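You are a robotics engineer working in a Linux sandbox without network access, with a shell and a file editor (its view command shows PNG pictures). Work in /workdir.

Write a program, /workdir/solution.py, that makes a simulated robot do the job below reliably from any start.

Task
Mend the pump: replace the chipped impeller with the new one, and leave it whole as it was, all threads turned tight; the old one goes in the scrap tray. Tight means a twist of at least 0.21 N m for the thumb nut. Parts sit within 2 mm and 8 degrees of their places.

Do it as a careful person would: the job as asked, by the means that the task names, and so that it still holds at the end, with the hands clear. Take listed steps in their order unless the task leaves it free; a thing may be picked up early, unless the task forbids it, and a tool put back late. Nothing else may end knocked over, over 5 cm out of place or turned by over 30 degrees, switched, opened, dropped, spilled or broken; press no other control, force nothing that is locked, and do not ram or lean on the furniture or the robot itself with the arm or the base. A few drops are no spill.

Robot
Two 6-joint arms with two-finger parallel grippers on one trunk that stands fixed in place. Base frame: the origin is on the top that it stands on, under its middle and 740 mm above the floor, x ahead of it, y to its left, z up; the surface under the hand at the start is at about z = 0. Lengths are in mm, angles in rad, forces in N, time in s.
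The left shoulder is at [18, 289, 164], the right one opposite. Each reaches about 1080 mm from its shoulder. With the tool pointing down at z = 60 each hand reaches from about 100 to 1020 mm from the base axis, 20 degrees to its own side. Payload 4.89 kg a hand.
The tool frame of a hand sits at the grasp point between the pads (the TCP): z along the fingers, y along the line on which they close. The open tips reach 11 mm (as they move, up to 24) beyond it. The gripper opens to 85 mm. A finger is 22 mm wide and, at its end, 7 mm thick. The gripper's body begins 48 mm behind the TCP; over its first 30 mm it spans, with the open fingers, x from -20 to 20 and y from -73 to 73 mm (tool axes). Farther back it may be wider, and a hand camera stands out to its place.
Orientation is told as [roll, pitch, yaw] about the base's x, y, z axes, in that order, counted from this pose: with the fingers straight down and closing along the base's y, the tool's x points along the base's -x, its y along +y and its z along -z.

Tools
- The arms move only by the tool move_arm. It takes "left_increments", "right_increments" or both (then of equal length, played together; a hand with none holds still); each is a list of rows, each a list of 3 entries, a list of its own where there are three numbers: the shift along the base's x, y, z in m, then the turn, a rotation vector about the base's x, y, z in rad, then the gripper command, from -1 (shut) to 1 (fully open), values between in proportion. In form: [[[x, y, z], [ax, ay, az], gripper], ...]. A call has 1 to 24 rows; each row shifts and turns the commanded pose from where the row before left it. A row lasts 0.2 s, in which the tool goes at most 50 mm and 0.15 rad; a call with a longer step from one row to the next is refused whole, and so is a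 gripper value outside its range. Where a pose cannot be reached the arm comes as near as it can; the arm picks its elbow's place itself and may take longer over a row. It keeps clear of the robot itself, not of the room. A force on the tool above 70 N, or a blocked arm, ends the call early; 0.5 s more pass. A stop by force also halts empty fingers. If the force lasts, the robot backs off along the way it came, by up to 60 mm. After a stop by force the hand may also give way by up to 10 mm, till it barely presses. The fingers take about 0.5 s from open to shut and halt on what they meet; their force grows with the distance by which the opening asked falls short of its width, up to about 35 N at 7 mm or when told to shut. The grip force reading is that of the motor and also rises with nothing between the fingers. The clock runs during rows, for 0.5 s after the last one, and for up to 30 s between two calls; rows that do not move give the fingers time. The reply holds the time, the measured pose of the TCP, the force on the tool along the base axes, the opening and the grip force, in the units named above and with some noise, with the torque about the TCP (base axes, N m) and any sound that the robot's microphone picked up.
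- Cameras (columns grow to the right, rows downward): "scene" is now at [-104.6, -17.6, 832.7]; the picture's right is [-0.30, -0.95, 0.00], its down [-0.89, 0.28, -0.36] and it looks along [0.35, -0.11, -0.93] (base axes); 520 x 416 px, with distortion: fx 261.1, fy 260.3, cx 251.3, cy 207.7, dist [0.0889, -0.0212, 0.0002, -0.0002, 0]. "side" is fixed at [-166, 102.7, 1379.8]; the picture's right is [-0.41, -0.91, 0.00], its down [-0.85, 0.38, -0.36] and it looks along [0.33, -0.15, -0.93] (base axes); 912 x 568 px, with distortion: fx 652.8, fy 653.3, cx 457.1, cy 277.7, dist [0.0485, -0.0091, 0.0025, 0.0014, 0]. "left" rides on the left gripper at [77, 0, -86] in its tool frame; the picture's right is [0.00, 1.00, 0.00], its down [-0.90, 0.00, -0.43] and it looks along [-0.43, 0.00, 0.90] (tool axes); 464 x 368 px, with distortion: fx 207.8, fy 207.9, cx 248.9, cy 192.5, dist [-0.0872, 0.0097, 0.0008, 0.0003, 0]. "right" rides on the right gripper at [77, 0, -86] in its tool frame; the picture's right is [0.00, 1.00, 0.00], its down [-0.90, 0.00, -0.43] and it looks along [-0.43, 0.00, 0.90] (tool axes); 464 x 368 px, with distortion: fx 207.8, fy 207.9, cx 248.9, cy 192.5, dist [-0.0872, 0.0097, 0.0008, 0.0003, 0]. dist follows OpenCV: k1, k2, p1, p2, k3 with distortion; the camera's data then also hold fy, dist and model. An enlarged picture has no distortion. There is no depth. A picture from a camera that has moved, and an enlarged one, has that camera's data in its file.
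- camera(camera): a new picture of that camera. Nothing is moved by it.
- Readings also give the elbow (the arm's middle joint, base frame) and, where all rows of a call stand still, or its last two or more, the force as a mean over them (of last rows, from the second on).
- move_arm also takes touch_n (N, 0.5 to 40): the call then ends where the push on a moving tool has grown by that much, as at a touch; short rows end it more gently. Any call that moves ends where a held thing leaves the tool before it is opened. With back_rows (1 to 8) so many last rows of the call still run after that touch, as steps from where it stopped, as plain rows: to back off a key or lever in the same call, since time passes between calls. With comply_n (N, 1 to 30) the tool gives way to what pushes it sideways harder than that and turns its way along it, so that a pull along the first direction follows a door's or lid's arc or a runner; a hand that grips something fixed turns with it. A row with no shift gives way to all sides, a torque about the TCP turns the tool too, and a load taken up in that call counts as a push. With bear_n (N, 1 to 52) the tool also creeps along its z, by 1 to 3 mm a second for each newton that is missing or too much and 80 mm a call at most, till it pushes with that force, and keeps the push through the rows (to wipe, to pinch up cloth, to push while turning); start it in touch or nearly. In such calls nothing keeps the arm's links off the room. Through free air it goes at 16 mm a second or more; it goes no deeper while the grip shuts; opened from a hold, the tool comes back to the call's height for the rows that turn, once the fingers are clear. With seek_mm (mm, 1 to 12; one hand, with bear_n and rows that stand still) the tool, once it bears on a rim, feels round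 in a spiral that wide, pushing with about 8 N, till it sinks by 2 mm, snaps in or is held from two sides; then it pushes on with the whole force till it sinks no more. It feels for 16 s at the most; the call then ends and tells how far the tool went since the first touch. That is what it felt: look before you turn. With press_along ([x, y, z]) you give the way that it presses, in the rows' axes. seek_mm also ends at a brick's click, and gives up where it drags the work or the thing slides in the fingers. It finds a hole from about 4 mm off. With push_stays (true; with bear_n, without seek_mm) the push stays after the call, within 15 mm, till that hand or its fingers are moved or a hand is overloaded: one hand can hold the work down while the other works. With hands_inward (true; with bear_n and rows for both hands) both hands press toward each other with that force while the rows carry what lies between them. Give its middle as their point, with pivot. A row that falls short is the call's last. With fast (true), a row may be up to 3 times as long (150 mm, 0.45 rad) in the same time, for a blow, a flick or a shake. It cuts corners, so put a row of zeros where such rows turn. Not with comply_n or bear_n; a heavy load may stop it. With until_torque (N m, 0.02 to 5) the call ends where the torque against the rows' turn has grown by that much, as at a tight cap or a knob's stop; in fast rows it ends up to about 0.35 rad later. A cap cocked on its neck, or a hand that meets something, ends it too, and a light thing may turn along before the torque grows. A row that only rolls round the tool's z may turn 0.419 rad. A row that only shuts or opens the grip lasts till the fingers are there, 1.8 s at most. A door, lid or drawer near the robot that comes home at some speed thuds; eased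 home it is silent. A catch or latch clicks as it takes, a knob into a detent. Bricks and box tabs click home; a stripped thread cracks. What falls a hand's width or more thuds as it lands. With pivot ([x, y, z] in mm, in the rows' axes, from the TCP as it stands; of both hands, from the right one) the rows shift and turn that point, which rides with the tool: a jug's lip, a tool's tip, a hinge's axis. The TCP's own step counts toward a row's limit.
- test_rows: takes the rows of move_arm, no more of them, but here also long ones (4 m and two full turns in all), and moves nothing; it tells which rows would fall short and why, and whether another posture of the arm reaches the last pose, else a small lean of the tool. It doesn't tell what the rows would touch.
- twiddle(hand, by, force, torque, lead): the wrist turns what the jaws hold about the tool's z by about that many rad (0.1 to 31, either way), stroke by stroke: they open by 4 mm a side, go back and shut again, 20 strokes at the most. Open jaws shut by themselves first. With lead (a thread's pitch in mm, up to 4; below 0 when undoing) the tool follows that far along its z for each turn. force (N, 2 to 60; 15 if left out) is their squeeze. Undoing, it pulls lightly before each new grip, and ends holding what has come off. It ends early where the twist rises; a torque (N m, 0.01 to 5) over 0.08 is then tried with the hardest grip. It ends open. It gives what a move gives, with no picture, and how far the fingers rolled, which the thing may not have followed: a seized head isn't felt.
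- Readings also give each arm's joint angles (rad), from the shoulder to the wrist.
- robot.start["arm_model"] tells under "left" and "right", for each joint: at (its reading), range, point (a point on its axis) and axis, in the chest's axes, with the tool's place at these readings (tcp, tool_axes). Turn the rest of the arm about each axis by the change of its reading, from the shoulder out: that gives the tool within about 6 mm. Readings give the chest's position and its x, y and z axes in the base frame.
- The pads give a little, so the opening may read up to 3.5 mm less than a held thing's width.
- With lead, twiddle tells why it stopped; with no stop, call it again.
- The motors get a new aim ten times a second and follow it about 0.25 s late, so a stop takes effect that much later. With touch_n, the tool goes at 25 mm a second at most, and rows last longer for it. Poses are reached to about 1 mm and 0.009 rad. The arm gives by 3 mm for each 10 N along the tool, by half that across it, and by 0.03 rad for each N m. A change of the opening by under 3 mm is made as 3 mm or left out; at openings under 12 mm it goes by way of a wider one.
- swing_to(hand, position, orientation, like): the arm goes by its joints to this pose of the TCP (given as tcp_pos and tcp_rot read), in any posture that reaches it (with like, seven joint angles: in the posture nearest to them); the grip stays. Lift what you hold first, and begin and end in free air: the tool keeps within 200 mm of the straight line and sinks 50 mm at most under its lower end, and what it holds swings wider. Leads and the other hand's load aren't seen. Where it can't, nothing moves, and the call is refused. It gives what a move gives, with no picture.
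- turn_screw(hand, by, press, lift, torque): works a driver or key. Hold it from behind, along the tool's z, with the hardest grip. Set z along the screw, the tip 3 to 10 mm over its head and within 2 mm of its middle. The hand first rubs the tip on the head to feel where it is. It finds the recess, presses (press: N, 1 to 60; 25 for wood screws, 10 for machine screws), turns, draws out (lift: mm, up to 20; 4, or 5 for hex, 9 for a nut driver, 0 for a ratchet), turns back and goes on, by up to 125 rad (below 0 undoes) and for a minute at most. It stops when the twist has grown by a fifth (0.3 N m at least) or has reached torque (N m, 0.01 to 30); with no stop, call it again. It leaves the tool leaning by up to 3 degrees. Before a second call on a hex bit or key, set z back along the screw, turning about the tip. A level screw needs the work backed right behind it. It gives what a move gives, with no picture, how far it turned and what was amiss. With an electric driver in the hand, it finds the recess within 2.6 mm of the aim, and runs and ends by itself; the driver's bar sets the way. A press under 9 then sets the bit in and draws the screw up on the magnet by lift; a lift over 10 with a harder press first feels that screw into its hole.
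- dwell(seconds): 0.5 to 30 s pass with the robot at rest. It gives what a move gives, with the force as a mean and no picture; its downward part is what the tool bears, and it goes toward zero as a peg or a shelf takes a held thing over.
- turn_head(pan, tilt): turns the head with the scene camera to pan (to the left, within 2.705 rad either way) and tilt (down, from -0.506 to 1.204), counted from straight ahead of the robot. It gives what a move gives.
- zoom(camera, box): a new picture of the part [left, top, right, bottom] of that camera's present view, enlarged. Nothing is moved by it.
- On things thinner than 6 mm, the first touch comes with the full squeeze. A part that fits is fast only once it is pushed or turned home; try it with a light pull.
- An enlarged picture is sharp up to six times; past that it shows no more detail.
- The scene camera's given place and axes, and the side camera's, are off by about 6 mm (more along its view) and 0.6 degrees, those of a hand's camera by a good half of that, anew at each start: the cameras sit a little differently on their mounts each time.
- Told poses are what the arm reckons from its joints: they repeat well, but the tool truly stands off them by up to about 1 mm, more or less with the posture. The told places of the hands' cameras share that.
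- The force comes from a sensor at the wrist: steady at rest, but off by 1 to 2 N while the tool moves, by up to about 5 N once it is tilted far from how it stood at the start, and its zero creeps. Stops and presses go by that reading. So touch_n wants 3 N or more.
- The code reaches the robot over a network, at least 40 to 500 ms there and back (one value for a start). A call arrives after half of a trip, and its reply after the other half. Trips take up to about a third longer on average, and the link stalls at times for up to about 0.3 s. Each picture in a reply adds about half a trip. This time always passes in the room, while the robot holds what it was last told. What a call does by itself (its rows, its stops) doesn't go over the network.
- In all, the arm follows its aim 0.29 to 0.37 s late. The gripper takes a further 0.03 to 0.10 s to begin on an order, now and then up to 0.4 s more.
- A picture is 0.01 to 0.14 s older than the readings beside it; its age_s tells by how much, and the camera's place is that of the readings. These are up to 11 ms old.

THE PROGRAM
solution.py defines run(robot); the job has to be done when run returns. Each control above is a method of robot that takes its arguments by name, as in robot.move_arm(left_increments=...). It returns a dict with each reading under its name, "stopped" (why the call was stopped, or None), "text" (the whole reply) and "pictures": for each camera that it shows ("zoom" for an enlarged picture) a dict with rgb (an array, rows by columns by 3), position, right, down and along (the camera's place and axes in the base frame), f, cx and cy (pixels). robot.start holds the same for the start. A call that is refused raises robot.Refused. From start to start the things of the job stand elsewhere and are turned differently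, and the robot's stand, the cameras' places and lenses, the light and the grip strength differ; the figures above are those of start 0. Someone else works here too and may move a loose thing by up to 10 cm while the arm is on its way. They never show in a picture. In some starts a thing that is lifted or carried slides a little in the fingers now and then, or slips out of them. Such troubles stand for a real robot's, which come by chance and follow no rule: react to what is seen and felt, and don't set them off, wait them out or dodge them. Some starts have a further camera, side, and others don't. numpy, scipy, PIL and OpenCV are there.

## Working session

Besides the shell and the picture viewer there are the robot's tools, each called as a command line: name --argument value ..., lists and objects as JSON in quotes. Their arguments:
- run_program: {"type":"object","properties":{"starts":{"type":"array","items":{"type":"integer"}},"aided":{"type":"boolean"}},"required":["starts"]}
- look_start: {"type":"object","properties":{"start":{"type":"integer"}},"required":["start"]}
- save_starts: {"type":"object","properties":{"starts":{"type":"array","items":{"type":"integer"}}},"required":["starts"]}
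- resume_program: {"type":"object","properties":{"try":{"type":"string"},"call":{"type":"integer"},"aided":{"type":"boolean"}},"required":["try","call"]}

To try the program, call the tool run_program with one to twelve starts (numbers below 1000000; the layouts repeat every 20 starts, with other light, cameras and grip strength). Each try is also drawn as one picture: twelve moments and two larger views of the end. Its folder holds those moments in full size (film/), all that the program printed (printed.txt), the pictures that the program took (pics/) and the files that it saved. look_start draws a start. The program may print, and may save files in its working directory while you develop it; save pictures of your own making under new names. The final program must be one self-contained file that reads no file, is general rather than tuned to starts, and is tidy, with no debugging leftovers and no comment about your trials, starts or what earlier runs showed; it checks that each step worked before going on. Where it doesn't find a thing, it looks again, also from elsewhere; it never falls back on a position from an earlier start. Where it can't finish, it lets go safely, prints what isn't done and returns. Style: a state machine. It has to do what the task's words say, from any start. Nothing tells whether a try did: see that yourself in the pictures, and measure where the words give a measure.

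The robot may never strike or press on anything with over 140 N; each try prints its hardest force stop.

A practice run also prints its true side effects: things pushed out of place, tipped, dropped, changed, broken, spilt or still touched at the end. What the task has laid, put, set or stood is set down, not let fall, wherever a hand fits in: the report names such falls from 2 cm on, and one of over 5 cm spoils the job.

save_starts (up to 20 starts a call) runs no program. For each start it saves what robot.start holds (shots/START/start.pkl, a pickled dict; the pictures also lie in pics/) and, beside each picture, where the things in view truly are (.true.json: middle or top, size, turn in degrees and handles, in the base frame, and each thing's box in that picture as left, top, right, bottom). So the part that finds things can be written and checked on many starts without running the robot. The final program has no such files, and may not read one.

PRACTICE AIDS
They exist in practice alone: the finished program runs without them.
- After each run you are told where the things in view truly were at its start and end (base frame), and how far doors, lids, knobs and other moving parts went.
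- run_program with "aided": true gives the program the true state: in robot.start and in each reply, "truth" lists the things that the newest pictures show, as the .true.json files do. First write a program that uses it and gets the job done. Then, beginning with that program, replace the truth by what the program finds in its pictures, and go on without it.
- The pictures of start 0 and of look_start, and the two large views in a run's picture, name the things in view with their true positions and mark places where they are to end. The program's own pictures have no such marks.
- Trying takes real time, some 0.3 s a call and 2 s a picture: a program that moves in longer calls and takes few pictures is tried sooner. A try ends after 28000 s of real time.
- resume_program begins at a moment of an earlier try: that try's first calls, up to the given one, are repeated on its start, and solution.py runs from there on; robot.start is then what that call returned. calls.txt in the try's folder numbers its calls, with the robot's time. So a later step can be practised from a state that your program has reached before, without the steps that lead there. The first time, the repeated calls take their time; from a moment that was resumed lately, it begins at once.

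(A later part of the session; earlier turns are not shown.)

```bash
cd /workdir && ls && wc -l src/* && cat build.sh inj.py && cat src/10_geometry.py src/20_things.py
```

```text
__pycache__
build.sh
data
dev.py
ed.py
inj.py
mk.sh
mont.py
pics
runs
shots
solution.py
src
start0
xlib.py
  219 src/10_geometry.py
  119 src/20_things.py
  168 src/30_vision.py
  146 src/32_finding.py
  137 src/40_hand.py
   24 src/50_eye.py
  594 src/60_job.py
   90 src/90_dev.py
 1497 total
#!/bin/bash
cd /workdir
if [ "$1" = final ]; then cat src/[1-8]*.py > solution.py; else cat src/[1-9]*.py $1 > solution.py; fi
python -m py_compile solution.py && wc -l solution.py
INJECT = 0.15; SHAKE = 1
import math
from dataclasses import dataclass, replace
from enum import Enum, auto
from functools import cache
from itertools import product

import cv2
import numpy as np
from scipy import ndimage
from scipy.optimize import least_squares
from scipy.spatial.transform import Rotation

# ---------------------------------------------------------------------------
# Frames (4 x 4 matrices, mm) and solids
# ---------------------------------------------------------------------------


def frame(position=(0, 0, 0), turn=(0, 0, 0)):
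    pose = np.eye(4)
    pose[:3, :3] = Rotation.from_rotvec(np.array(turn, float)).as_matrix()
    pose[:3, 3] = position
    return pose


def standing(xy, z=0.0, yaw=0.0):
    return frame((xy[0], xy[1], z), (0, 0, yaw))


def raised(pose, by):
    return frame((0, 0, by)) @ pose


def backed(pose, by):
    return pose @ frame((0, 0, -by))


def at_least(pose, z):
    return raised(pose, max(0, z - pose[2, 3]))


def apply(pose, points):
    return np.asarray(points, float) @ pose[:3, :3].T + pose[:3, 3]


def turn_of(pose):
    return Rotation.from_matrix(pose[:3, :3]).as_rotvec()


def yaw_of(pose):
    return math.atan2(-pose[0, 1], pose[1, 1])


def tilt_of(pose):
    return math.acos(np.clip(pose[2, 2], -1, 1))


def wrap(angle, period=2 * math.pi):
    return (angle + period / 2) % period - period / 2


def apart(a, b):
    return math.hypot(a[0] - b[0], a[1] - b[1])


inverse = np.linalg.inv
DOWN = frame(turn=(0, math.pi, 0))


def tool_at(xy, z, yaw):
    """The pose of a tool that points straight down."""
    return standing(xy, z, yaw) @ DOWN


def leaning(pose, yaw, pitch, distance):
    """A tool that points at a frame's origin from a distance, down its z but for the pitch."""
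    return backed(pose @ frame(turn=(0, 0, yaw)) @ frame(turn=(0, pitch, 0)) @ DOWN, distance)


def grid(*axes):
    return np.stack(np.meshgrid(*axes, indexing="ij"), axis=-1).reshape(-1, len(axes))


def slab(start, step, low, high):
    """The span of t over which start + t * step lies between low and high."""
    step = np.where(np.abs(step) < 1e-9, 1e-9, step)
    a, b = (low - start) / step, (high - start) / step
    return np.minimum(a, b), np.maximum(a, b)


def circle(radius, z, at=(0, 0), spacing=2.0):
    """Points on a level circle, and their tangents."""
    a = np.linspace(0, 2 * math.pi, max(24, int(2 * math.pi * radius / spacing)), endpoint=False)
    points = np.c_[at[0] + radius * np.cos(a), at[1] + radius * np.sin(a), np.full(len(a), z)]
    return points, np.c_[-np.sin(a), np.cos(a), np.zeros(len(a))]


def segment(a, b, spacing=2.0):
    """Points on a straight edge, and their tangents."""
    a, b = np.array(a, float), np.array(b, float)
    length = np.linalg.norm(b - a)
    count = int(np.clip(length / spacing, 1, 40))
    share = (np.arange(count)[:, None] + 0.5) / count
    return a + share * (b - a), np.tile((b - a) / length, (count, 1))


class Round:
    """An upright cylinder, or a tube if a bore is given."""

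    def __init__(self, radius, low, high, at=(0, 0), bore=0):
        self.radius, self.low, self.high, self.at, self.bore = radius, low, high, np.array(at, float), bore
        self.rims = [circle(radius, low, at), circle(radius, high, at)]
        self.corners = np.vstack([rim[0] for rim in self.rims])
        if bore:
            self.rims += [circle(bore, z, at, spacing=1.0) for z in (low, high)]

    def edges(self, eye):
        towards = eye[:2] - self.at
        distance = np.linalg.norm(towards)
        if distance < 1.2 * self.radius:
            return self.rims
        middle, half = math.atan2(towards[1], towards[0]), math.acos(self.radius / distance)
        flanks = [self.at + self.radius * np.array([math.cos(a), math.sin(a)])
                  for a in (middle - half, middle + half)]
        return self.rims + [segment((*p, self.low), (*p, self.high)) for p in flanks]

    def buries(self, points):
        inside = np.linalg.norm(points[:, :2] - self.at, axis=1) < self.radius - 0.2
        return inside & (points[:, 2] > self.low - 0.1) & (points[:, 2] < self.high + 0.1)

    def distance(self, points):
        out = np.linalg.norm(points[:, :2] - self.at, axis=1)
        outside = np.maximum(out - self.radius, self.bore - out) if self.bore else out - self.radius
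        return np.max([outside, self.low - points[:, 2], points[:, 2] - self.high], axis=0)

    def hides(self, points, eye):
        start, step = points[:, :2] - self.at, eye - points
        a = np.sum(step[:, :2] ** 2, axis=1) + 1e-9
        b = np.sum(start * step[:, :2], axis=1)
        root = b * b - a * (np.sum(start ** 2, axis=1) - (self.radius - 0.1) ** 2)
        half = np.sqrt(np.maximum(root, 0))
        enter, leave = slab(points[:, 2], step[:, 2], self.low + 0.1, self.high - 0.1)
        enter, leave = np.maximum(enter, (-b - half) / a), np.minimum(leave, (-b + half) / a)
        return (root > 0) & (np.maximum(enter, 0) < np.minimum(leave, 1))


class Block:
    """A box along the axes."""

    def __init__(self, xs, ys, zs):
        self.low, self.high = np.sort(np.array([xs, ys, zs], float), axis=1).T
        self.corners = np.array([(x, y, z) for x in xs for y in ys for z in zs], float)
        self.rims = [segment(self.corners[i], self.corners[i | bit])
                     for i in range(8) for bit in (1, 2, 4) if not i & bit]

    def edges(self, eye):
        return self.rims

    def buries(self, points):
        margin = np.array([0.2, 0.2, -0.1])
        return np.all((points > self.low + margin) & (points < self.high - margin), axis=1)

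    def distance(self, points):
        return np.maximum(self.low - points, points - self.high).max(axis=1)

    def hides(self, points, eye):
        enter, leave = slab(points, eye - points, self.low + 0.1, self.high - 0.1)
        return np.maximum(enter.max(axis=1), 0) < np.minimum(leave.min(axis=1), 1)


class Bulk(Block):
    """A rough box that takes up room, but whose edges are not looked for."""

    def edges(self, eye):
        return [(np.zeros((0, 3)), np.zeros((0, 3)))]


def wireframe(solids):
    return np.vstack([points[::2] for solid in solids for points, _ in solid.rims])


def points_of(things):
    """Points on the edges of things, each given as (solids, pose)."""
    return np.vstack([apply(pose, wireframe(solids)) for solids, pose in things])


def resting(solids, pose, floor):
    """The pose moved up or down until the thing just touches a floor."""
    return raised(pose, floor - points_of([(solids, pose)])[:, 2].min())


def distances(points, things):
    return np.min([solid.distance(local) for solids, pose in things
                   for local in [apply(inverse(pose), points)] for solid in solids], axis=0)


def clearance(things, others):
    return min(distances(points_of(things), others).min(), distances(points_of(others), things).min())


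def hidden_by(solids, pose, points, eye):
    back = inverse(pose)
    points, eye = apply(back, points), apply(back, eye)
    return np.any([solid.hides(points, eye) for solid in solids], axis=0)


def visible_edges(solids, pose, eye):
    """Points and tangents, in the thing's own frame, of the edges that face an eye."""
    eye, pieces = apply(inverse(pose), eye), []
    for solid in solids:
        edges = np.vstack([np.hstack(edge) for edge in solid.edges(eye)])
        for other in solids:
            if other is not solid:
                edges = edges[~other.buries(edges[:, :3])]
        pieces.append(edges)
    edges = np.vstack(pieces)
    edges = edges[~hidden_by(solids, np.eye(4), edges[:, :3], eye)]
    return edges[:, :3], edges[:, 3:]


# ---------------------------------------------------------------------------
# The things of the job. Each has its frame in the middle of its foot; the
# pump's studs lie along its y.
# ---------------------------------------------------------------------------

STUDS = (-54, 54)
IMPELLER_SEAT, STRAINER_SEAT, COVER_SEAT, NUT_SEAT, STUD_TOP = 64, 80, 84, 90, 103
PLATE_TOP, TRAY_FLOOR, TRAY_RIM = 8.5, 4, 28


def nut_solids(y=0, z=0):
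    return [Round(6.8, z, z + 16.6, (0, y)), Round(13.85, z + 16.6, z + 25.9, (0, y))]


def cover_solids(z=0):
    ears = [solid for y in STUDS for solid in (Block((-9, 9), (0.6 * y, 0.9 * y), (z, z + 6)),
                                               Round(11, z, z + 6, (0, y), bore=3.5))]
    return ears + [Round(36, z, z + 6), Round(25.9, z + 6, z + 21.5), Round(13.1, z + 21.5, z + 43),
                   Round(14, z + 43, z + 48, bore=10)]


def fingertip(opening):
    """How far the fingers reach beyond the TCP."""
    return 24 - 13 * (opening / 85) ** 2.4


@cache
def finger_solids(opening):
    """The gripper in its tool frame."""
    gap, tip = opening / 2, fingertip(opening)
    return [Block((-20, 20), (-73, 73), (-78, -45))] + [
        solid for side in (-1, 1) for solid in (
            Block((-11, 11), (side * gap, side * (gap + 7.5)), (tip - 38, tip)),
            Block((-8, 8), (side * (gap + 7.5), side * (gap + 14)), (tip - 38, tip - 4)),
            Block((-18, 18), (side * gap, side * (0.6 * gap + 38)), (-45, tip - 40)))]


IMPELLER_SOLIDS = [Round(22, 0, 3), Round(8, 3, 29.8),
                   Block((-22, 22), (-1.25, 1.25), (3, 14)), Block((-1.25, 1.25), (-22, 22), (3, 14))]
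STRAINER_SOLIDS = [Round(31.1, 0, 3), Round(19, 3, 22, bore=14.9)]
PUMP_BODY = [Block((-54.8, 54.8), (-79.8, 79.8), (0, PLATE_TOP)), Round(36, 56, COVER_SEAT, bore=31),
             Bulk((-30, 30), (-42, 42), (PLATE_TOP, 56)), Bulk((-52, -30), (-23, 23), (PLATE_TOP, 46)),
             Bulk((30, 78), (-23, -3), (58, 78))] + [
    solid for y in STUDS for solid in (Block((-10.7, 10.7), (0.6 * y, 1.185 * y), (76, COVER_SEAT)),
                                       Round(3, COVER_SEAT, STUD_TOP, (0, y)))]
WHOLE_PUMP = PUMP_BODY + cover_solids(COVER_SEAT) + [s for y in STUDS for s in nut_solids(y, NUT_SEAT)]
TRAY_WALLS = [wall for side in (-1, 1) for wall in (Block((60 * side, 66 * side), (-56, 56), (0, TRAY_RIM)),
                                                    Block((-66, 66), (50 * side, 56 * side), (0, TRAY_RIM)))]
LEAFLET_TENT = [Block((-96 + 0.51 * z, 97), (-210, 210), (z, z + 27)) for z in range(0, 265, 27)]
ROOM_WALLS = [Block((470, 600), (-900, 900), (0, 1500)), Block((-600, 600), (-900, -720), (0, 1500))]  # from the pump
HAND_CAMERA = [Block((20, 102), (-23, 23), (-110, -62)), Round(48, -200, -78)]
MAST = [Block((-60, 70), (-45, 45), (0, 130)), Round(45, 0, 900)]
ARM_FOOT = [Round(80, 0, 230)]


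def patch(xs, ys, z, count=5):
    return np.array([(x, y, z) for x in np.linspace(*xs, count) for y in np.linspace(*ys, count)])


def border(x, y, z):
    points = patch((-x, x), (-y, y), z, 9)
    return points[(np.abs(points[:, 0]) == x) ^ (np.abs(points[:, 1]) == y)]


def leaflet_border(inset):
    """Points round the lower part of the leaflet's leaning face."""
    face = [(inset, y) for y in np.linspace(-200, 200, 15)]
    face += [(up, side * (210 - inset)) for up in range(15, 130, 15) for side in (-1, 1)]
    return np.array([(-96 + 0.454 * up, y, 0.891 * up) for up, y in face])


# What a thing looks like from afar: (colour, weight, points); a negative weight wants another colour.
PUMP_LOOKS = [("red", 0.45, np.vstack([patch((-7, 7), (y - 7, y + 7), 116, 3) for y in STUDS])),
              ("red", -0.15, np.vstack([border(17, 17, 116)[::2] + (0, y, 0) for y in STUDS])),
              ("wood", -0.25, border(48, 72, 8)), ("wood", 0.15, border(64, 88, 8))]
TRAY_LOOKS = [("yellow", 0.3, border(60, 50, TRAY_RIM)), ("yellow", 0.3, patch((-52, 52), (-42, 42), TRAY_RIM)),
              ("yellow", -0.4, border(71, 61, TRAY_RIM))]
LEAFLET_LOOKS = [("pale", 0.2, leaflet_border(6)), ("wood", -0.2, leaflet_border(20)),
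                 ("wood", -0.2, leaflet_border(70)), ("wood", 0.2, leaflet_border(-7)),
                 ("wood", 0.2, leaflet_border(-22))]


@dataclass(eq=False)
class Kind:
    solids: list
    colour: str
    radius: float
    height: float
    period: float  # the turn after which it looks the same; 0 if it is round
    grips: list  # (height above its foot, width) where pads can hold it, the usual one first
    entry: float  # the height above its seat at which it can first meet the pump
    rest: float = 0  # the height above its seat at which it is let go


NUT = Kind(nut_solids(), "red", 14, 27.5, 0, [(22, 27.6)], entry=13, rest=6)
COVER = Kind(cover_solids(), "pale", 65, 48, math.pi, [(38, 27.6), (3, 72)], entry=19)
STRAINER = Kind(STRAINER_SOLIDS, "green", 30, 22, 0, [(15, 36), (1.5, 60)], entry=4)
NEW_IMPELLER = Kind(IMPELLER_SOLIDS, "pale", 22, 31, math.pi / 2, [(26, 16), (3, 44)], entry=13)
OLD_IMPELLER = replace(NEW_IMPELLER, colour="wood")


class Place(Enum):
    PUMP = "on its seat in the pump"
    BENCH = "upright on the bench"
    TRAY = "in the scrap tray"
    ASTRAY = "anywhere else"
    LIFTED = "in the fingers, or lost from them"


@dataclass(eq=False)
class Part:
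    name: str
    kind: Kind
    seat: np.ndarray  # in the pump's frame
    place: Place = Place.PUMP
    pose: np.ndarray = None
    put: bool = False  # whether the hand has set it properly where it is
```

```bash
cd /workdir && cat src/30_vision.py src/32_finding.py
```

```text
# ---------------------------------------------------------------------------
# Pictures
# ---------------------------------------------------------------------------


def told_pose(picture):
    pose = frame(picture["position"])
    axes = np.column_stack([picture["right"], picture["down"], picture["along"]])
    pose[:3, :3] = Rotation.from_matrix(axes).as_matrix()
    return pose


class View:
    """A picture without distortion, with its camera's pose and what blocks the view."""

    def __init__(self, picture, correction=np.eye(4), blockers=()):
        self.focal = np.array([picture["f"], picture.get("fy", picture["f"])])
        self.centre = np.array([picture["cx"], picture["cy"]])
        self.rgb = np.asarray(picture["rgb"], np.uint8)
        if "dist" in picture:
            lens = np.diag([*self.focal, 1.0])
            lens[:2, 2] = self.centre
            self.rgb = cv2.undistort(self.rgb, lens, np.array(picture["dist"], float))
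        self.size = np.array(self.rgb.shape[1::-1])
        self.told = told_pose(picture)
        self.pose = self.told @ correction
        self.blockers = list(blockers)
        self.tone = cv2.GaussianBlur(self.rgb.astype(np.float32), (0, 0), 0.9)

    @property
    def eye(self):
        return self.pose[:3, 3]

    def pixels(self, points):
        local = apply(inverse(self.pose), points)
        return self.centre + self.focal * local[..., :2] / np.maximum(local[..., 2:], 1)

    def scale(self, points):
        """Pixels per mm at these points."""
        return self.focal[0] / np.maximum(apply(inverse(self.pose), points)[..., 2], 1)

    def shows(self, pixels, margin=2):
        return np.all((pixels > margin) & (pixels < self.size - 1 - margin), axis=-1)

    def on_level(self, pixels, z):
        """Where the rays through these pixels meet the level z."""
        flat = (np.asarray(pixels, float) - self.centre) / self.focal
        rays = np.concatenate([flat, np.ones_like(flat[..., :1])], axis=-1) @ self.pose[:3, :3].T
        return self.eye + rays * (z - self.eye[2]) / np.minimum(rays[..., 2:], -1e-3)

    def outline(self, solids, pose):
        """The mask that a thing would cover."""
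        mask = np.zeros(self.rgb.shape[:2], np.uint8)
        for solid in solids:
            corners = np.clip(self.pixels(apply(pose, solid.corners)), -4000, 4000)
            cv2.fillConvexPoly(mask, cv2.convexHull(np.int32(corners * 8)), 1, shift=3)
        return mask > 0

    def unseen(self):
        """The pixels that the blockers cover."""
        return np.any([self.outline(*blocker) for blocker in self.blockers], axis=0)

    def changed_since(self, earlier):
        """The pixels that differ from an earlier picture from the same place."""
        now, then = np.log(self.tone + 20), np.log(earlier.tone + 20)
        now -= np.median(now - then, axis=(0, 1))
        low, high = ndimage.minimum_filter(then, (3, 3, 1)), ndimage.maximum_filter(then, (3, 3, 1))
        return np.maximum(low - now, now - high).max(axis=2) > 0.1

    def edge_field(self):
        """Each pixel's edge as a complex number: its contrast, at twice its angle."""
        rise = np.gradient(self.tone, axis=1) + 1j * np.gradient(self.tone, axis=0)
        doubled = np.sum(rise ** 2, axis=2)
        return doubled / (np.sqrt(np.abs(doubled)) + 1e-6) / (self.tone.max(axis=2) + 25)

    def expected_edges(self, solids, pose):
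        """A thing's edge points that should show, with their pixels and the direction across them."""
        points, tangents = visible_edges(solids, pose, self.eye)
        placed = apply(pose, points)
        pixels = self.pixels(placed)
        along = self.pixels(apply(pose, points + tangents)) - pixels
        length = np.linalg.norm(along, axis=1)
        keep = self.shows(pixels) & (length > 0.25 * self.scale(placed))
        for blocker in self.blockers:
            keep &= ~hidden_by(*blocker, placed, self.eye)
        return points[keep], pixels[keep], along[keep, ::-1] * (1, -1) / length[keep, None]

    def tones(self, pixels):
        where = np.moveaxis(pixels[..., ::-1], -1, 0)
        return np.stack([ndimage.map_coordinates(self.tone[..., c], where, order=1, mode="nearest")
                         for c in range(3)], axis=-1)

    def match(self, solids, pose, reach):
        """Pairs a thing's edges with the picture's edges within reach (mm) of them."""
        points, pixels, across = self.expected_edges(solids, pose)
        scale = self.scale(apply(pose, points))
        span = np.maximum(reach * scale, 2.0)[:, None]
        farthest = math.ceil(span.max(initial=2)) + 1
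        steps = np.arange(-farthest, farthest + 0.1, 0.5)
        spots = pixels[:, None] + steps[None, :, None] * across[:, None]
        aside = across[:, None, ::-1] * (1, -1)
        profile = (self.tones(spots - aside) + self.tones(spots + aside)) / 2
        level = profile.max(axis=2).mean(axis=1, keepdims=True) + 25
        slope = np.linalg.norm(profile[:, 2:] - profile[:, :-2], axis=2) / level
        before, middle, after, steps = slope[:, :-2], slope[:, 1:-1], slope[:, 2:], steps[2:-2]
        peak = (middle >= before) & (middle > after) & (middle > EDGE_CONTRAST)
        merit = peak * middle ** 0.7 * np.exp(-(steps / span) ** 2)
        best = np.arange(len(points)), merit.argmax(axis=1)
        bend = np.minimum(before[best] - 2 * middle[best] + after[best], -1e-9)
        offset = steps[best[1]] + 0.25 * (before[best] - after[best]) / bend
        found = merit[best] > 0
        targets = pixels + offset[:, None] * across
        trust = np.minimum(middle[best] / (5 * EDGE_CONTRAST), 1)
        return Match(points[found], targets[found], across[found], scale[found], trust[found], len(points))


EDGE_CONTRAST = 0.03


@dataclass
class Match:
    points: np.ndarray
    targets: np.ndarray
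    across: np.ndarray
    scale: np.ndarray
    trust: np.ndarray
    tried: int

    def misses(self, view, pose):
        """How far (mm) each edge point lies from its edge in the picture."""
        gap = view.pixels(apply(pose, self.points)) - self.targets
        return np.sum(gap * self.across, axis=1) / self.scale


@dataclass
class Proof:
    """How many of the edge points that should show were found where they belong."""
    confirmed: int
    tried: int

    @property
    def share(self):
        return self.confirmed / self.tried


def fit_edges(sights, spread, reaches=(3, 2, 1.2, 0.7, 0.7)):
    """Finds the values for which the things' edges lie on the pictures' edges.

    sights(values) yields (view, solids, pose); the values begin at zero and are expected within
    about spread. Returns them, and how well the pictures bear them out.
    """
    spread = np.array(spread, float)
    values = np.zeros(len(spread))

    def misses(values):
        return np.concatenate([m.misses(view, pose) for m, (view, _, pose) in zip(matches, sights(values))])

    for reach in reaches:
        matches = [view.match(solids, pose, reach) for view, solids, pose in sights(values)]
        trust = np.concatenate([m.trust for m in matches])
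        for _ in range(2):
            weight = trust / np.sqrt(1 + (3 * misses(values) / reach) ** 2)
            values = least_squares(lambda v: np.r_[weight * misses(v), 0.5 * v / spread], values,
                                   x_scale=spread, method="lm").x
    near = np.maximum(0.5, 1.0 / np.concatenate([m.scale for m in matches]))
    return values, Proof(np.sum(np.abs(misses(values)) < near), max(sum(m.tried for m in matches), 20))


def colour_masks(view, wood):
    """Which pixels have which colour, judged against the bench so that casts drop out."""
    shade = np.log((view.tone + 10) / (wood + 10))
    red, light, blue = shade[..., 0] - shade[..., 1], shade[..., 1], shade[..., 2] - shade[..., 1]
    masks = {"red": (red > 0.45) & (blue > 0), "yellow": (blue < -0.45) & (red < 0.2),
             "green": (red < -0.55) & (blue < 0.3), "blue": (red < -0.45) & (blue > 0.55)}
    vivid = np.any(list(masks.values()), axis=0)
    masks["pale"] = ~vivid & (blue - red > 0.33) & (light > -0.5)
    masks["wood"] = ~vivid & (blue - red <= 0.33)
    masks["edged"] = ndimage.binary_dilation(np.abs(view.edge_field()) > 2 * EDGE_CONTRAST, iterations=2)
    return masks


def sweep(view, masks, looks, places):
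    """How well (up to 1) a thing's looks agree with the picture at each of many (x, y, yaw)."""
    x, y, yaw = (column[:, None] for column in places.T)
    unseen, score = view.unseen(), 0
    for colour, weight, points in looks:
        placed = np.stack(np.broadcast_arrays(x + points[:, 0] * np.cos(yaw) - points[:, 1] * np.sin(yaw),
                                              y + points[:, 0] * np.sin(yaw) + points[:, 1] * np.cos(yaw),
                                              points[:, 2]), axis=-1)
        score += weight * sample(np.where(unseen, 0, 2.0 * masks[colour] - 1), view.pixels(placed)).mean(axis=1)
    return score


def sample(image, pixels):
    """The image's values at these pixels, zero outside it."""
    columns, rows = np.moveaxis(np.clip(np.int32(pixels + 1.5), 0, np.add(image.shape[::-1], 1)), -1, 0)
    return np.pad(image, 1)[rows, columns]


BENCH_X, BENCH_Y = (20, 720), (-460, 520)


def find_large(view, masks, looks, most_yaw):
    """The pose on the bench that fits a thing's looks best, or None if none fits."""
    places = grid(np.arange(*BENCH_X, 10), np.arange(*BENCH_Y, 10), np.arange(-most_yaw, most_yaw, most_yaw / 9))
    for step in (3, 1.5, 0):
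        score = sweep(view, masks, looks, places)
        best = places[score.argmax()] if step else places[score > score.max() - 0.02].mean(axis=0)
        places = best + grid(*[np.arange(-5, 6)] * 3) * (step, step, step / 100)
    return standing(best, 0, best[2]) if score.max() > 0.55 else None


def find_small(evidence, spots, radius):
    """The likeliest of these spots for a part, from pairs of a view and its pixels' likeness to the part."""
    core, alike, seen = patch((-radius, radius), (-radius, radius), 0), 0, 0
    for view, likeness in evidence:
        pixels, clear = view.pixels(spots[:, None] + core), ~view.unseen()
        alike += sample(likeness * clear, pixels).mean(axis=1)
        seen += sample(clear, pixels).mean(axis=1)
    score = alike / (seen + 0.5)
    for _ in range(3):
        if score.max() > 0.1:
            best = spots[score.argmax()]
            score[np.linalg.norm((spots - best) * (1, 1, 0.3), axis=1) < 20 + radius] = 0
            yield best


def soft_edges(view, point, blur):
    """The directions of a picture's edges, smeared by so many mm at a point."""
    field = ndimage.gaussian_filter(view.edge_field(), blur * view.scale(point))
    return field / np.maximum(np.abs(field), EDGE_CONTRAST * min(1, 0.6 / blur))


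def shifted_pixels(view, points, shifts):
    """The pixels of some points after each of many small shifts."""
    pixels = view.pixels(points)
    return pixels + np.tensordot(shifts, view.pixels(points + np.eye(3)[:, None]) - pixels, axes=1)


def edge_agreement(view, field, solids, pose, shifts, every=1):
    """For each shift of a thing, how well (up to 1) its edges run along those of the picture."""
    points, _, across = view.expected_edges(solids, pose)
    found = sample(field, shifted_pixels(view, apply(pose, points[::every]), shifts))
    return every * np.real(found @ (across[::every] @ (1, -1j)) ** 2) / (len(points) + 20)


def refine(views, solids, guess, spread, reaches=(2, 1.2, 0.7, 0.7)):
    """Fits a thing's pose. The spread is of its shifts and turns along the first view, across it and up."""
    axes = frame(apply(guess, (0, 0, 15)), (0, 0, math.atan2(views[0].pose[0, 0], -views[0].pose[1, 0])))

    def moved(values):
        return axes @ frame(values[:3], values[3:]) @ inverse(axes) @ guess

    values, proof = fit_edges(lambda values: [(view, solids, moved(values)) for view in views], spread, reaches)
    return moved(values), proof


def recognise(view, solids, guesses, spread, search):
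    """The pose of a thing that is within search mm of one of the guesses, and its proof."""
    field, steps = soft_edges(view, guesses[0][:3, 3], 0.6), np.arange(-search, search + 0.1)
    shifts, trials = grid(steps, steps, [0]), []
    for guess in guesses:
        score = edge_agreement(view, field, solids, guess, shifts)
        trials.append((score.max(), frame(shifts[score.argmax()]) @ guess))
    trials.sort(key=lambda trial: -trial[0])
    return max((refine([view], solids, pose, spread) for _, pose in trials[:4]), key=lambda fit: fit[1].share)


def attitudes(kind):
    """Turns that cover every way in which a part can lie."""
    for tilt in np.linspace(0, math.pi, 13):
        for heading in np.linspace(0, 2 * math.pi, max(1, round(24 * math.sin(tilt))), endpoint=False):
            for spin in np.arange(0, kind.period or 0.1, math.pi / 10):
                yield Rotation.from_euler("ZYZ", (heading, tilt, spin)).as_rotvec()


def colour_overlap(view, mask, solids, pose):
    """How well (up to 1) a thing's outline agrees with the patch of its colour."""
    covered = view.outline(solids, pose)
    near = ndimage.distance_transform_edt(~covered) < 10 * view.scale(pose[:3, 3])
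    return np.sum(mask & covered) / (np.sum(covered | (mask & near)) + 1)


def recognise_fallen(views, masks, kind, spot, floors):
    """The pose of a part that lies anyhow about a spot, on one of the floors if any are given, and its proof."""
    blockers, trials = [view.blockers for view in views], []
    fields = [soft_edges(view, spot, 1.2) for view in views]
    steps = np.linspace(-1, 1, 13) * (9 + kind.radius / 4)
    shifts = grid(steps, steps, floors or steps[::2])
    middle = np.array([0, 0, kind.height / 2])
    body = wireframe(kind.solids)
    body = (middle + 0.85 * (body - middle))[::len(body) // 30]
    for view in views:
        view.blockers = []
    for turn in attitudes(kind):
        guess = frame(spot, turn) @ frame(-middle)
        guess = resting(kind.solids, guess, 0) if floors else guess
        score = sum(edge_agreement(view, field, kind.solids, guess, shifts, every=3)
                    + sample(mask, shifted_pixels(view, apply(guess, body), shifts)).mean(axis=1) / 2
                    for view, field, mask in zip(views, fields, masks))
        trials.append((score.max(), frame(shifts[score.argmax()]) @ guess))
    for view, things in zip(views, blockers):
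        view.blockers = things
    trials.sort(key=lambda trial: -trial[0])
    fits = [refine(views, kind.solids, pose, (5, 5, 5, 0.2, 0.2, 0.2), (3, 2, 1.2, 0.7, 0.7)) for _, pose in trials[:20]]

    def merit(fit):
        pose, proof = fit
        overlap = np.mean([colour_overlap(view, mask, kind.solids, pose) for view, mask in zip(views, masks)])
        return proof.share * math.sqrt(proof.confirmed) * overlap

    return max(fits, key=merit)
```

```bash
cd /workdir && cat src/40_hand.py src/50_eye.py src/90_dev.py
```

```text
# ---------------------------------------------------------------------------
# An arm
# ---------------------------------------------------------------------------

FULL_OPENING = 85.0
MOST_ROWS = 24
WRIST = (0, 0, -242)  # the wrist's middle in the tool frame
UPPER_ARM, FOREARM, WRIST_LINK, WRIST_ASIDE = 425, 392, 100, 133
ROLL_LIMIT = 2.85


class Trouble(Exception):
    """A step did not go as it should."""


class Hand:
    """One arm. Rows add to the commanded pose, which is followed here as the aim."""

    def __init__(self, robot, side):
        self.robot, self.side = robot, side
        self.base = np.add(robot.start["chest position"], robot.start["arm_model"][side]["point"][0])
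        self.read(robot.start)
        self.aim, self.opening = self.pose, FULL_OPENING

    def read(self, reply):
        turn = Rotation.from_euler("xyz", reply[f"{self.side}_tcp_rot"]).as_rotvec()
        self.pose = frame(reply[f"{self.side}_tcp_pos"], turn) @ DOWN
        self.width = reply[f"{self.side}_gripper_width"]
        self.stopped = reply["stopped"] or ""

    @property
    def holding(self):
        return self.opening == 0 and self.width > 4

    def heading_at(self, pose):
        x, y = apply(pose, WRIST)[:2] - self.base[:2]
        aside = math.asin(min(1, WRIST_ASIDE / math.hypot(x, y)))
        return math.atan2(y, x) + (aside if self.side == "left" else -aside)

    def roll_at(self, pose):
        """The angle of the last joint at a pose."""
        heading = self.heading_at(pose)
        zero = np.cross(pose[:3, 2], (math.sin(heading), -math.cos(heading), 0))
        return math.atan2(-zero @ pose[:3, 1], zero @ pose[:3, 0])

    def joints_at(self, pose):
        """Where the elbow, the forearm's end and the wrist's two bends would be."""
        ahead, aside, upward = frame(turn=(0, 0, self.heading_at(pose)))[:3, :3].T
        wrist, link = apply(pose, WRIST), np.cross(pose[:3, 2], aside)
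        bend = wrist - WRIST_LINK * link / np.linalg.norm(link)
        out, up = (bend - self.base) @ ahead, (bend - self.base) @ upward
        span = math.hypot(out, up)
        fold = np.clip((UPPER_ARM ** 2 + span ** 2 - FOREARM ** 2) / (2 * UPPER_ARM * span), -1, 1)
        lean = math.atan2(out, up) - math.acos(fold)
        elbow = self.base + UPPER_ARM * (math.sin(lean) * ahead + math.cos(lean) * upward)
        return np.array([elbow, self.base + out * ahead + up * upward, bend, wrist])

    def rolled(self, pose, roll):
        return pose @ frame(turn=(0, 0, roll - self.roll_at(pose)))

    def path(self, start, end, count):
        """Poses along a straight line, turning the way round that the last joint allows."""
        lean = Rotation.align_vectors([end[:3, 2]], [start[:3, 2]])[0].as_rotvec()
        first, last, poses = self.roll_at(start), self.roll_at(end), []
        for share in np.linspace(0, 1, count + 1):
            pose = frame(turn=share * lean) @ start
            pose[:3, 3] = start[:3, 3] + share * (end - start)[:3, 3]
            poses.append(self.rolled(pose, first + share * (last - first)))
        return poses

    def rows(self, start, end, pace, swing):
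        shift = (end - start)[:3, 3]
        count = 1 + int(max(np.linalg.norm(shift) / pace, abs(self.roll_at(end) - self.roll_at(start)) / 2))
        while True:
            poses = self.path(start, end, count)
            turns = [turn_of(b @ inverse(a)) for a, b in zip(poses, poses[1:])]
            if np.linalg.norm(turns, axis=1).max() <= swing:
                return [self.row(shift / count, turn) for turn in turns]
            count += 1

    def row(self, shift=(0, 0, 0), turn=(0, 0, 0)):
        return [[float(v) / 1000 for v in shift], [float(v) for v in turn],
                float(2 * self.opening / FULL_OPENING - 1)]

    def play(self, rows, **options):
        for first in range(0, len(rows), MOST_ROWS):
            part = {f"{self.side}_increments": rows[first:first + MOST_ROWS]}
            self.read(self.robot.move_arm(**part, **options))
            if self.stopped:
                break

    def move(self, pose, pace=45, swing=0.14, rest=0, **options):
        """Goes to a pose at so many mm and rad a row; tells whether nothing stopped it."""
        start = self.aim
        self.play(self.rows(start, pose, pace, swing) + [self.row()] * rest, **options)
        self.aim = pose
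        if self.stopped and "touch_n" in options:
            way = pose[:3, 3] - start[:3, 3]
            self.aim = frame(way * ((self.pose - pose)[:3, 3] @ way) / max(way @ way, 1e-9)) @ pose
        elif self.stopped:
            self.aim = self.pose
        return not self.stopped

    def fly(self, pose):
        """Moves through free air, where the readings also keep the aim true."""
        for _ in range(2):
            if not self.move(pose, swing=0.35, rest=1, fast=True):
                raise Trouble(self.stopped)
            error = inverse(self.aim) @ self.pose
            if np.linalg.norm(error[:3, 3]) < 3 and np.linalg.norm(turn_of(error)) < 0.025:
                return self.trim(0.25)
            self.aim = self.pose
        raise Trouble("the arm falls short of where it is sent")

    def trim(self, share):
        """Draws the aim towards the measured pose, which is only right while nothing pushes."""
        error = inverse(self.aim) @ self.pose
        self.aim = self.aim @ frame(share * error[:3, 3], share * turn_of(error))

    def feel(self, pose, pace=2.5, force=3):
        """Creeps towards a pose; tells whether it met something."""
        return not self.move(pose, pace, touch_n=force)

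    def press(self, force, rows, **options):
        self.play([self.row()] * rows, bear_n=force, press_along=[0, 0, -1], **options)
        self.aim = self.pose

    def grip(self, opening):
        self.opening = min(opening, FULL_OPENING)
        self.play([self.row()])

    def reaches(self, *poses):
        rows = [row for start, end in zip((self.aim, *poses), poses) for row in self.rows(start, end, 1000, 2)]
        reply = self.robot.test_rows(**{f"{self.side}_increments": rows})
        return "fall short" not in reply["text"]


class Eye:
    """A hand's camera, with the correction for how it really sits on its mount."""

    def __init__(self, hand):
        self.hand, self.correction = hand, np.eye(4)
        self.lens = hand.robot.start["pictures"][hand.side]
        self.mount = inverse(hand.pose) @ told_pose(self.lens)

    def view(self, picture, things):
        return View(picture, self.correction, [(finger_solids(self.hand.width), self.hand.pose), *things])

    def wide(self, things=()):
        return self.view(self.hand.robot.camera(camera=self.hand.side)["pictures"][self.hand.side], things)

    def zoom(self, point, radius, things=()):
        x, y, z = apply(inverse(self.hand.pose @ self.mount @ self.correction), point)
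        size = np.array(self.lens["rgb"].shape[1::-1])
        half = size * np.clip(self.lens["f"] * radius / z / size[1], 1 / 12, 1 / 2)
        middle = np.array([self.lens["cx"], self.lens["cy"]]) + self.lens["f"] * np.array([x, y]) / z
        middle = np.clip(middle, half, size - half)
        box = [int(v) for v in (*(middle - half), *(middle + half))]
        return self.view(self.hand.robot.zoom(camera=self.hand.side, box=box)["pictures"]["zoom"], things)




# ======================= development only =======================
import pickle, time, random
np.set_printoptions(precision=1, suppress=True, linewidth=200)
LOG = open('log.txt', 'w'); REC = []; PICS = {}; INJECT = 0; SHAKE = 0
def log(*a): print(*a, file=LOG, flush=True)
def ps(P): return '[%.1f %.1f %.1f y%.1f t%.1f]' % (*P[:3, 3], math.degrees(yaw_of(P)), math.degrees(tilt_of(P)))
def short(): return JOB.part.name.replace('right ', '').replace('left ', '')
class Spy:
    def __init__(s, robot): s._r = robot; s.n = 0; s.start = robot.start; s.Refused = robot.Refused; s.t = 0; s.dropped = set()
    def inject(s, kw):
        rows = kw.get('right_increments')
        if not (INJECT and rows and JOB.hand.holding and JOB.part.place is Place.LIFTED and 'bear_n' not in kw and len(JOB.steps) not in s.dropped): return
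        if random.random() > INJECT * (len(rows) + 5) * .2: return
        k = random.randrange(len(rows))
        if 'touch_n' in kw: k = min(k, 1)
        s.dropped.add(len(JOB.steps)); g = 2 * (JOB.hand.width + 12) / 85 - 1
        z = [[0, 0, 0], [0, 0, 0]]
        new = rows[:k] + [[*r[:2], g] for r in (rows[k:k + 3] if 'fast' in kw else [])]
        if SHAKE and JOB.hand.aim[2, 3] > 190 and abs(rows[0][0][2]) < .002:
            a = random.choice((-1, 1)) * JOB.hand.aim[:3, 1] * random.uniform(.1, .25)
            new = rows[:k] + [[z[0], list(map(float, a)), q] for q in (-1, -1, g, g)] + [[*z, g]] * 3 + [[z[0], list(map(float, -a)), g]] * 4
        s._r.move_arm(right_increments=(new + [[*z, g]] * 2)[-24:], fast=True)
        s._r.move_arm(right_increments=[[[0, 0, .025], z[1], g]])
        r = dict(s._r.move_arm(right_increments=[[*z, -1]])); r['stopped'] = 'INJECTED slip'; log('INJECT', k, len(rows)); kw.pop('touch_n', None)
        JOB.hand.read(r); JOB.hand.aim = JOB.hand.pose
        raise Trouble('INJECTED slip of ' + JOB.part.name)
    def __getattr__(s, name):
        def call(**kw):
            s.n += 1
            if name == 'move_arm': s.inject(kw)
            r = getattr(s._r, name)(**kw)
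            opts = {k: v for k, v in kw.items() if 'increments' not in k and k not in ('fast', 'press_along', 'camera', 'hand')}
            if 'right_tcp_pos' in r and name not in ('test_rows',):
                s.t = r['t']
                rest = [l for l in r['text'].split('\n') if not l.startswith(('left', 'right', 'chest', 'head', 't:')) and 'changed by as much' not in l]
                log('   ', s.n, name[:4], 't%.0f' % r['t'], len(kw.get('right_increments', ())), opts or '', r['right_tcp_pos'], r['right_tcp_rot'], 'F', r['right_wrist_force'], 'Tz', r['right_wrist_torque'][2], 'w', r['right_gripper_width'], r['right_grip_force'], 'TOUCH' * ('changed by as much' in r['text']), ' | '.join(rest)[:300])
            elif name == 'test_rows':
                if 'fall short' in r['text']: log('   ', s.n, 'test', r['text'][:160].replace('\n', ' '))
            else:
                pic = dict(list(r['pictures'].values())[0]); s.truth = [t for t in r.get('truth') or [] if 'centre' in t]
                log('   ', s.n, name, *['%s y%.0f t%.0f;' % (t['centre'], t['yaw'], t['tilt']) for t in s.truth if short() in t['name']])
                pic['rgb'] = cv2.imencode('.png', np.asarray(pic['rgb'], np.uint8))[1].tobytes()
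                PICS[s.n] = dict(pic=pic, kind=name, correction=JOB.eye.correction, tool=JOB.hand.pose, width=JOB.hand.width, part=JOB.part.name, pump=JOB.pump, truth=s.truth, wood=JOB.wood, tray=JOB.tray, leaflet=JOB.leaflet, poses=[p.pose for p in JOB.parts], held=JOB.held, base=JOB.hand.base)
            return r
        return call
def truth_text(pose):
    T = [t for t in SPY.truth if short() in t['name']]
    if not T: return ''
    t = min(T, key=lambda t: np.linalg.norm(t['centre'] - pose[:3, 3]))
    return 'TRUE err %s y%.0f t%s' % (apply(pose, (0, 0, JOB.part.kind.height / 2)) - t['centre'], t['yaw'], t['tilt'])
_recognise, _fallen, _small, _choose = recognise, recognise_fallen, find_small, Job.choose
def recognise(view, solids, guesses, spread, search):
    t0 = time.process_time(); pose, proof = _recognise(view, solids, guesses, spread, search); held = spread is HELD_SPREAD
    world = JOB.hand.pose @ inverse(DOWN) @ pose if held else pose
    log('  HOLD' if held else '  SEE', SPY.n, short(), ps(pose), 'share %.2f' % proof.share, *(['from', ps(guesses[0])] * held), '%.0fs' % (time.process_time() - t0), truth_text(world) * (solids is not WHOLE_PUMP))
    REC.append(dict(f='held' if held else 'whole' if solids is WHOLE_PUMP else 'see', n=SPY.n, pose=pose, share=proof.share, guesses=guesses, spread=spread, search=search))
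    return pose, proof
def recognise_fallen(views, masks, kind, spot, floors):
    t0 = time.process_time(); pose, proof = _fallen(views, masks, kind, spot, floors)
    log('  FALLEN', SPY.n, short(), ps(pose), 'share %.2f' % proof.share, 'spot', spot, '%.0fs' % (time.process_time() - t0), truth_text(pose))
    REC.append(dict(f='fallen', n=SPY.n, ns=sorted(PICS)[-len(views):], pose=pose, share=proof.share, spot=spot, floors=floors))
    return pose, proof
def find_small(evidence, *a):
    REC.append(dict(f='small', n=SPY.n, ns=[n for n in sorted(PICS) if PICS[n]['kind'] == 'camera'][-len(evidence):]))
    for spot in _small(evidence, *a): log('  SPOT', spot); yield spot
def choose(self, *a):
    t0 = time.process_time(); r = _choose(self, *a)
    if time.process_time() - t0 > 2 or lean_of(r[1]) > .1: log('  WAY', ps(r[1] @ DOWN), '%.0fs' % (time.process_time() - t0))
    return r
Job.choose = choose
def traced(name):
    f = getattr(Job, name)
    def g(self):
        if name not in ('advance', 'recover', 'lift'): log(name.upper(), *((self.part.name, self.goal.name, self.part.place.name) if self.steps else ()), 'att', self.attempts, 't%.0f' % SPY.t)
        try: r = f(self)
        except (Trouble, SPY.Refused) as e:
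            log('!!! TROUBLE', e); print('@%d' % SPY.n, end=' '); self.attempts += 8 * ('cannot find' in str(e) or 'no way' in str(e) or 'passed its limit' in str(e))
            raise Trouble(str(e).replace('; the commanded pose is now the measured one', ''))
        if name == 'calibrate': log('  CAL', ps(self.pump), self.eye.correction[:3, 3], 1000 * turn_of(self.eye.correction))
        return r
    setattr(Job, name, g)
for st in State:
    if st is not State.END: traced(st.name.lower())
def run(robot):
    global JOB, SPY
    SPY = Spy(robot); JOB = Job(SPY)
    try: JOB.run()
    finally: pickle.dump((REC, PICS), open('rec.pkl', 'wb'))
```

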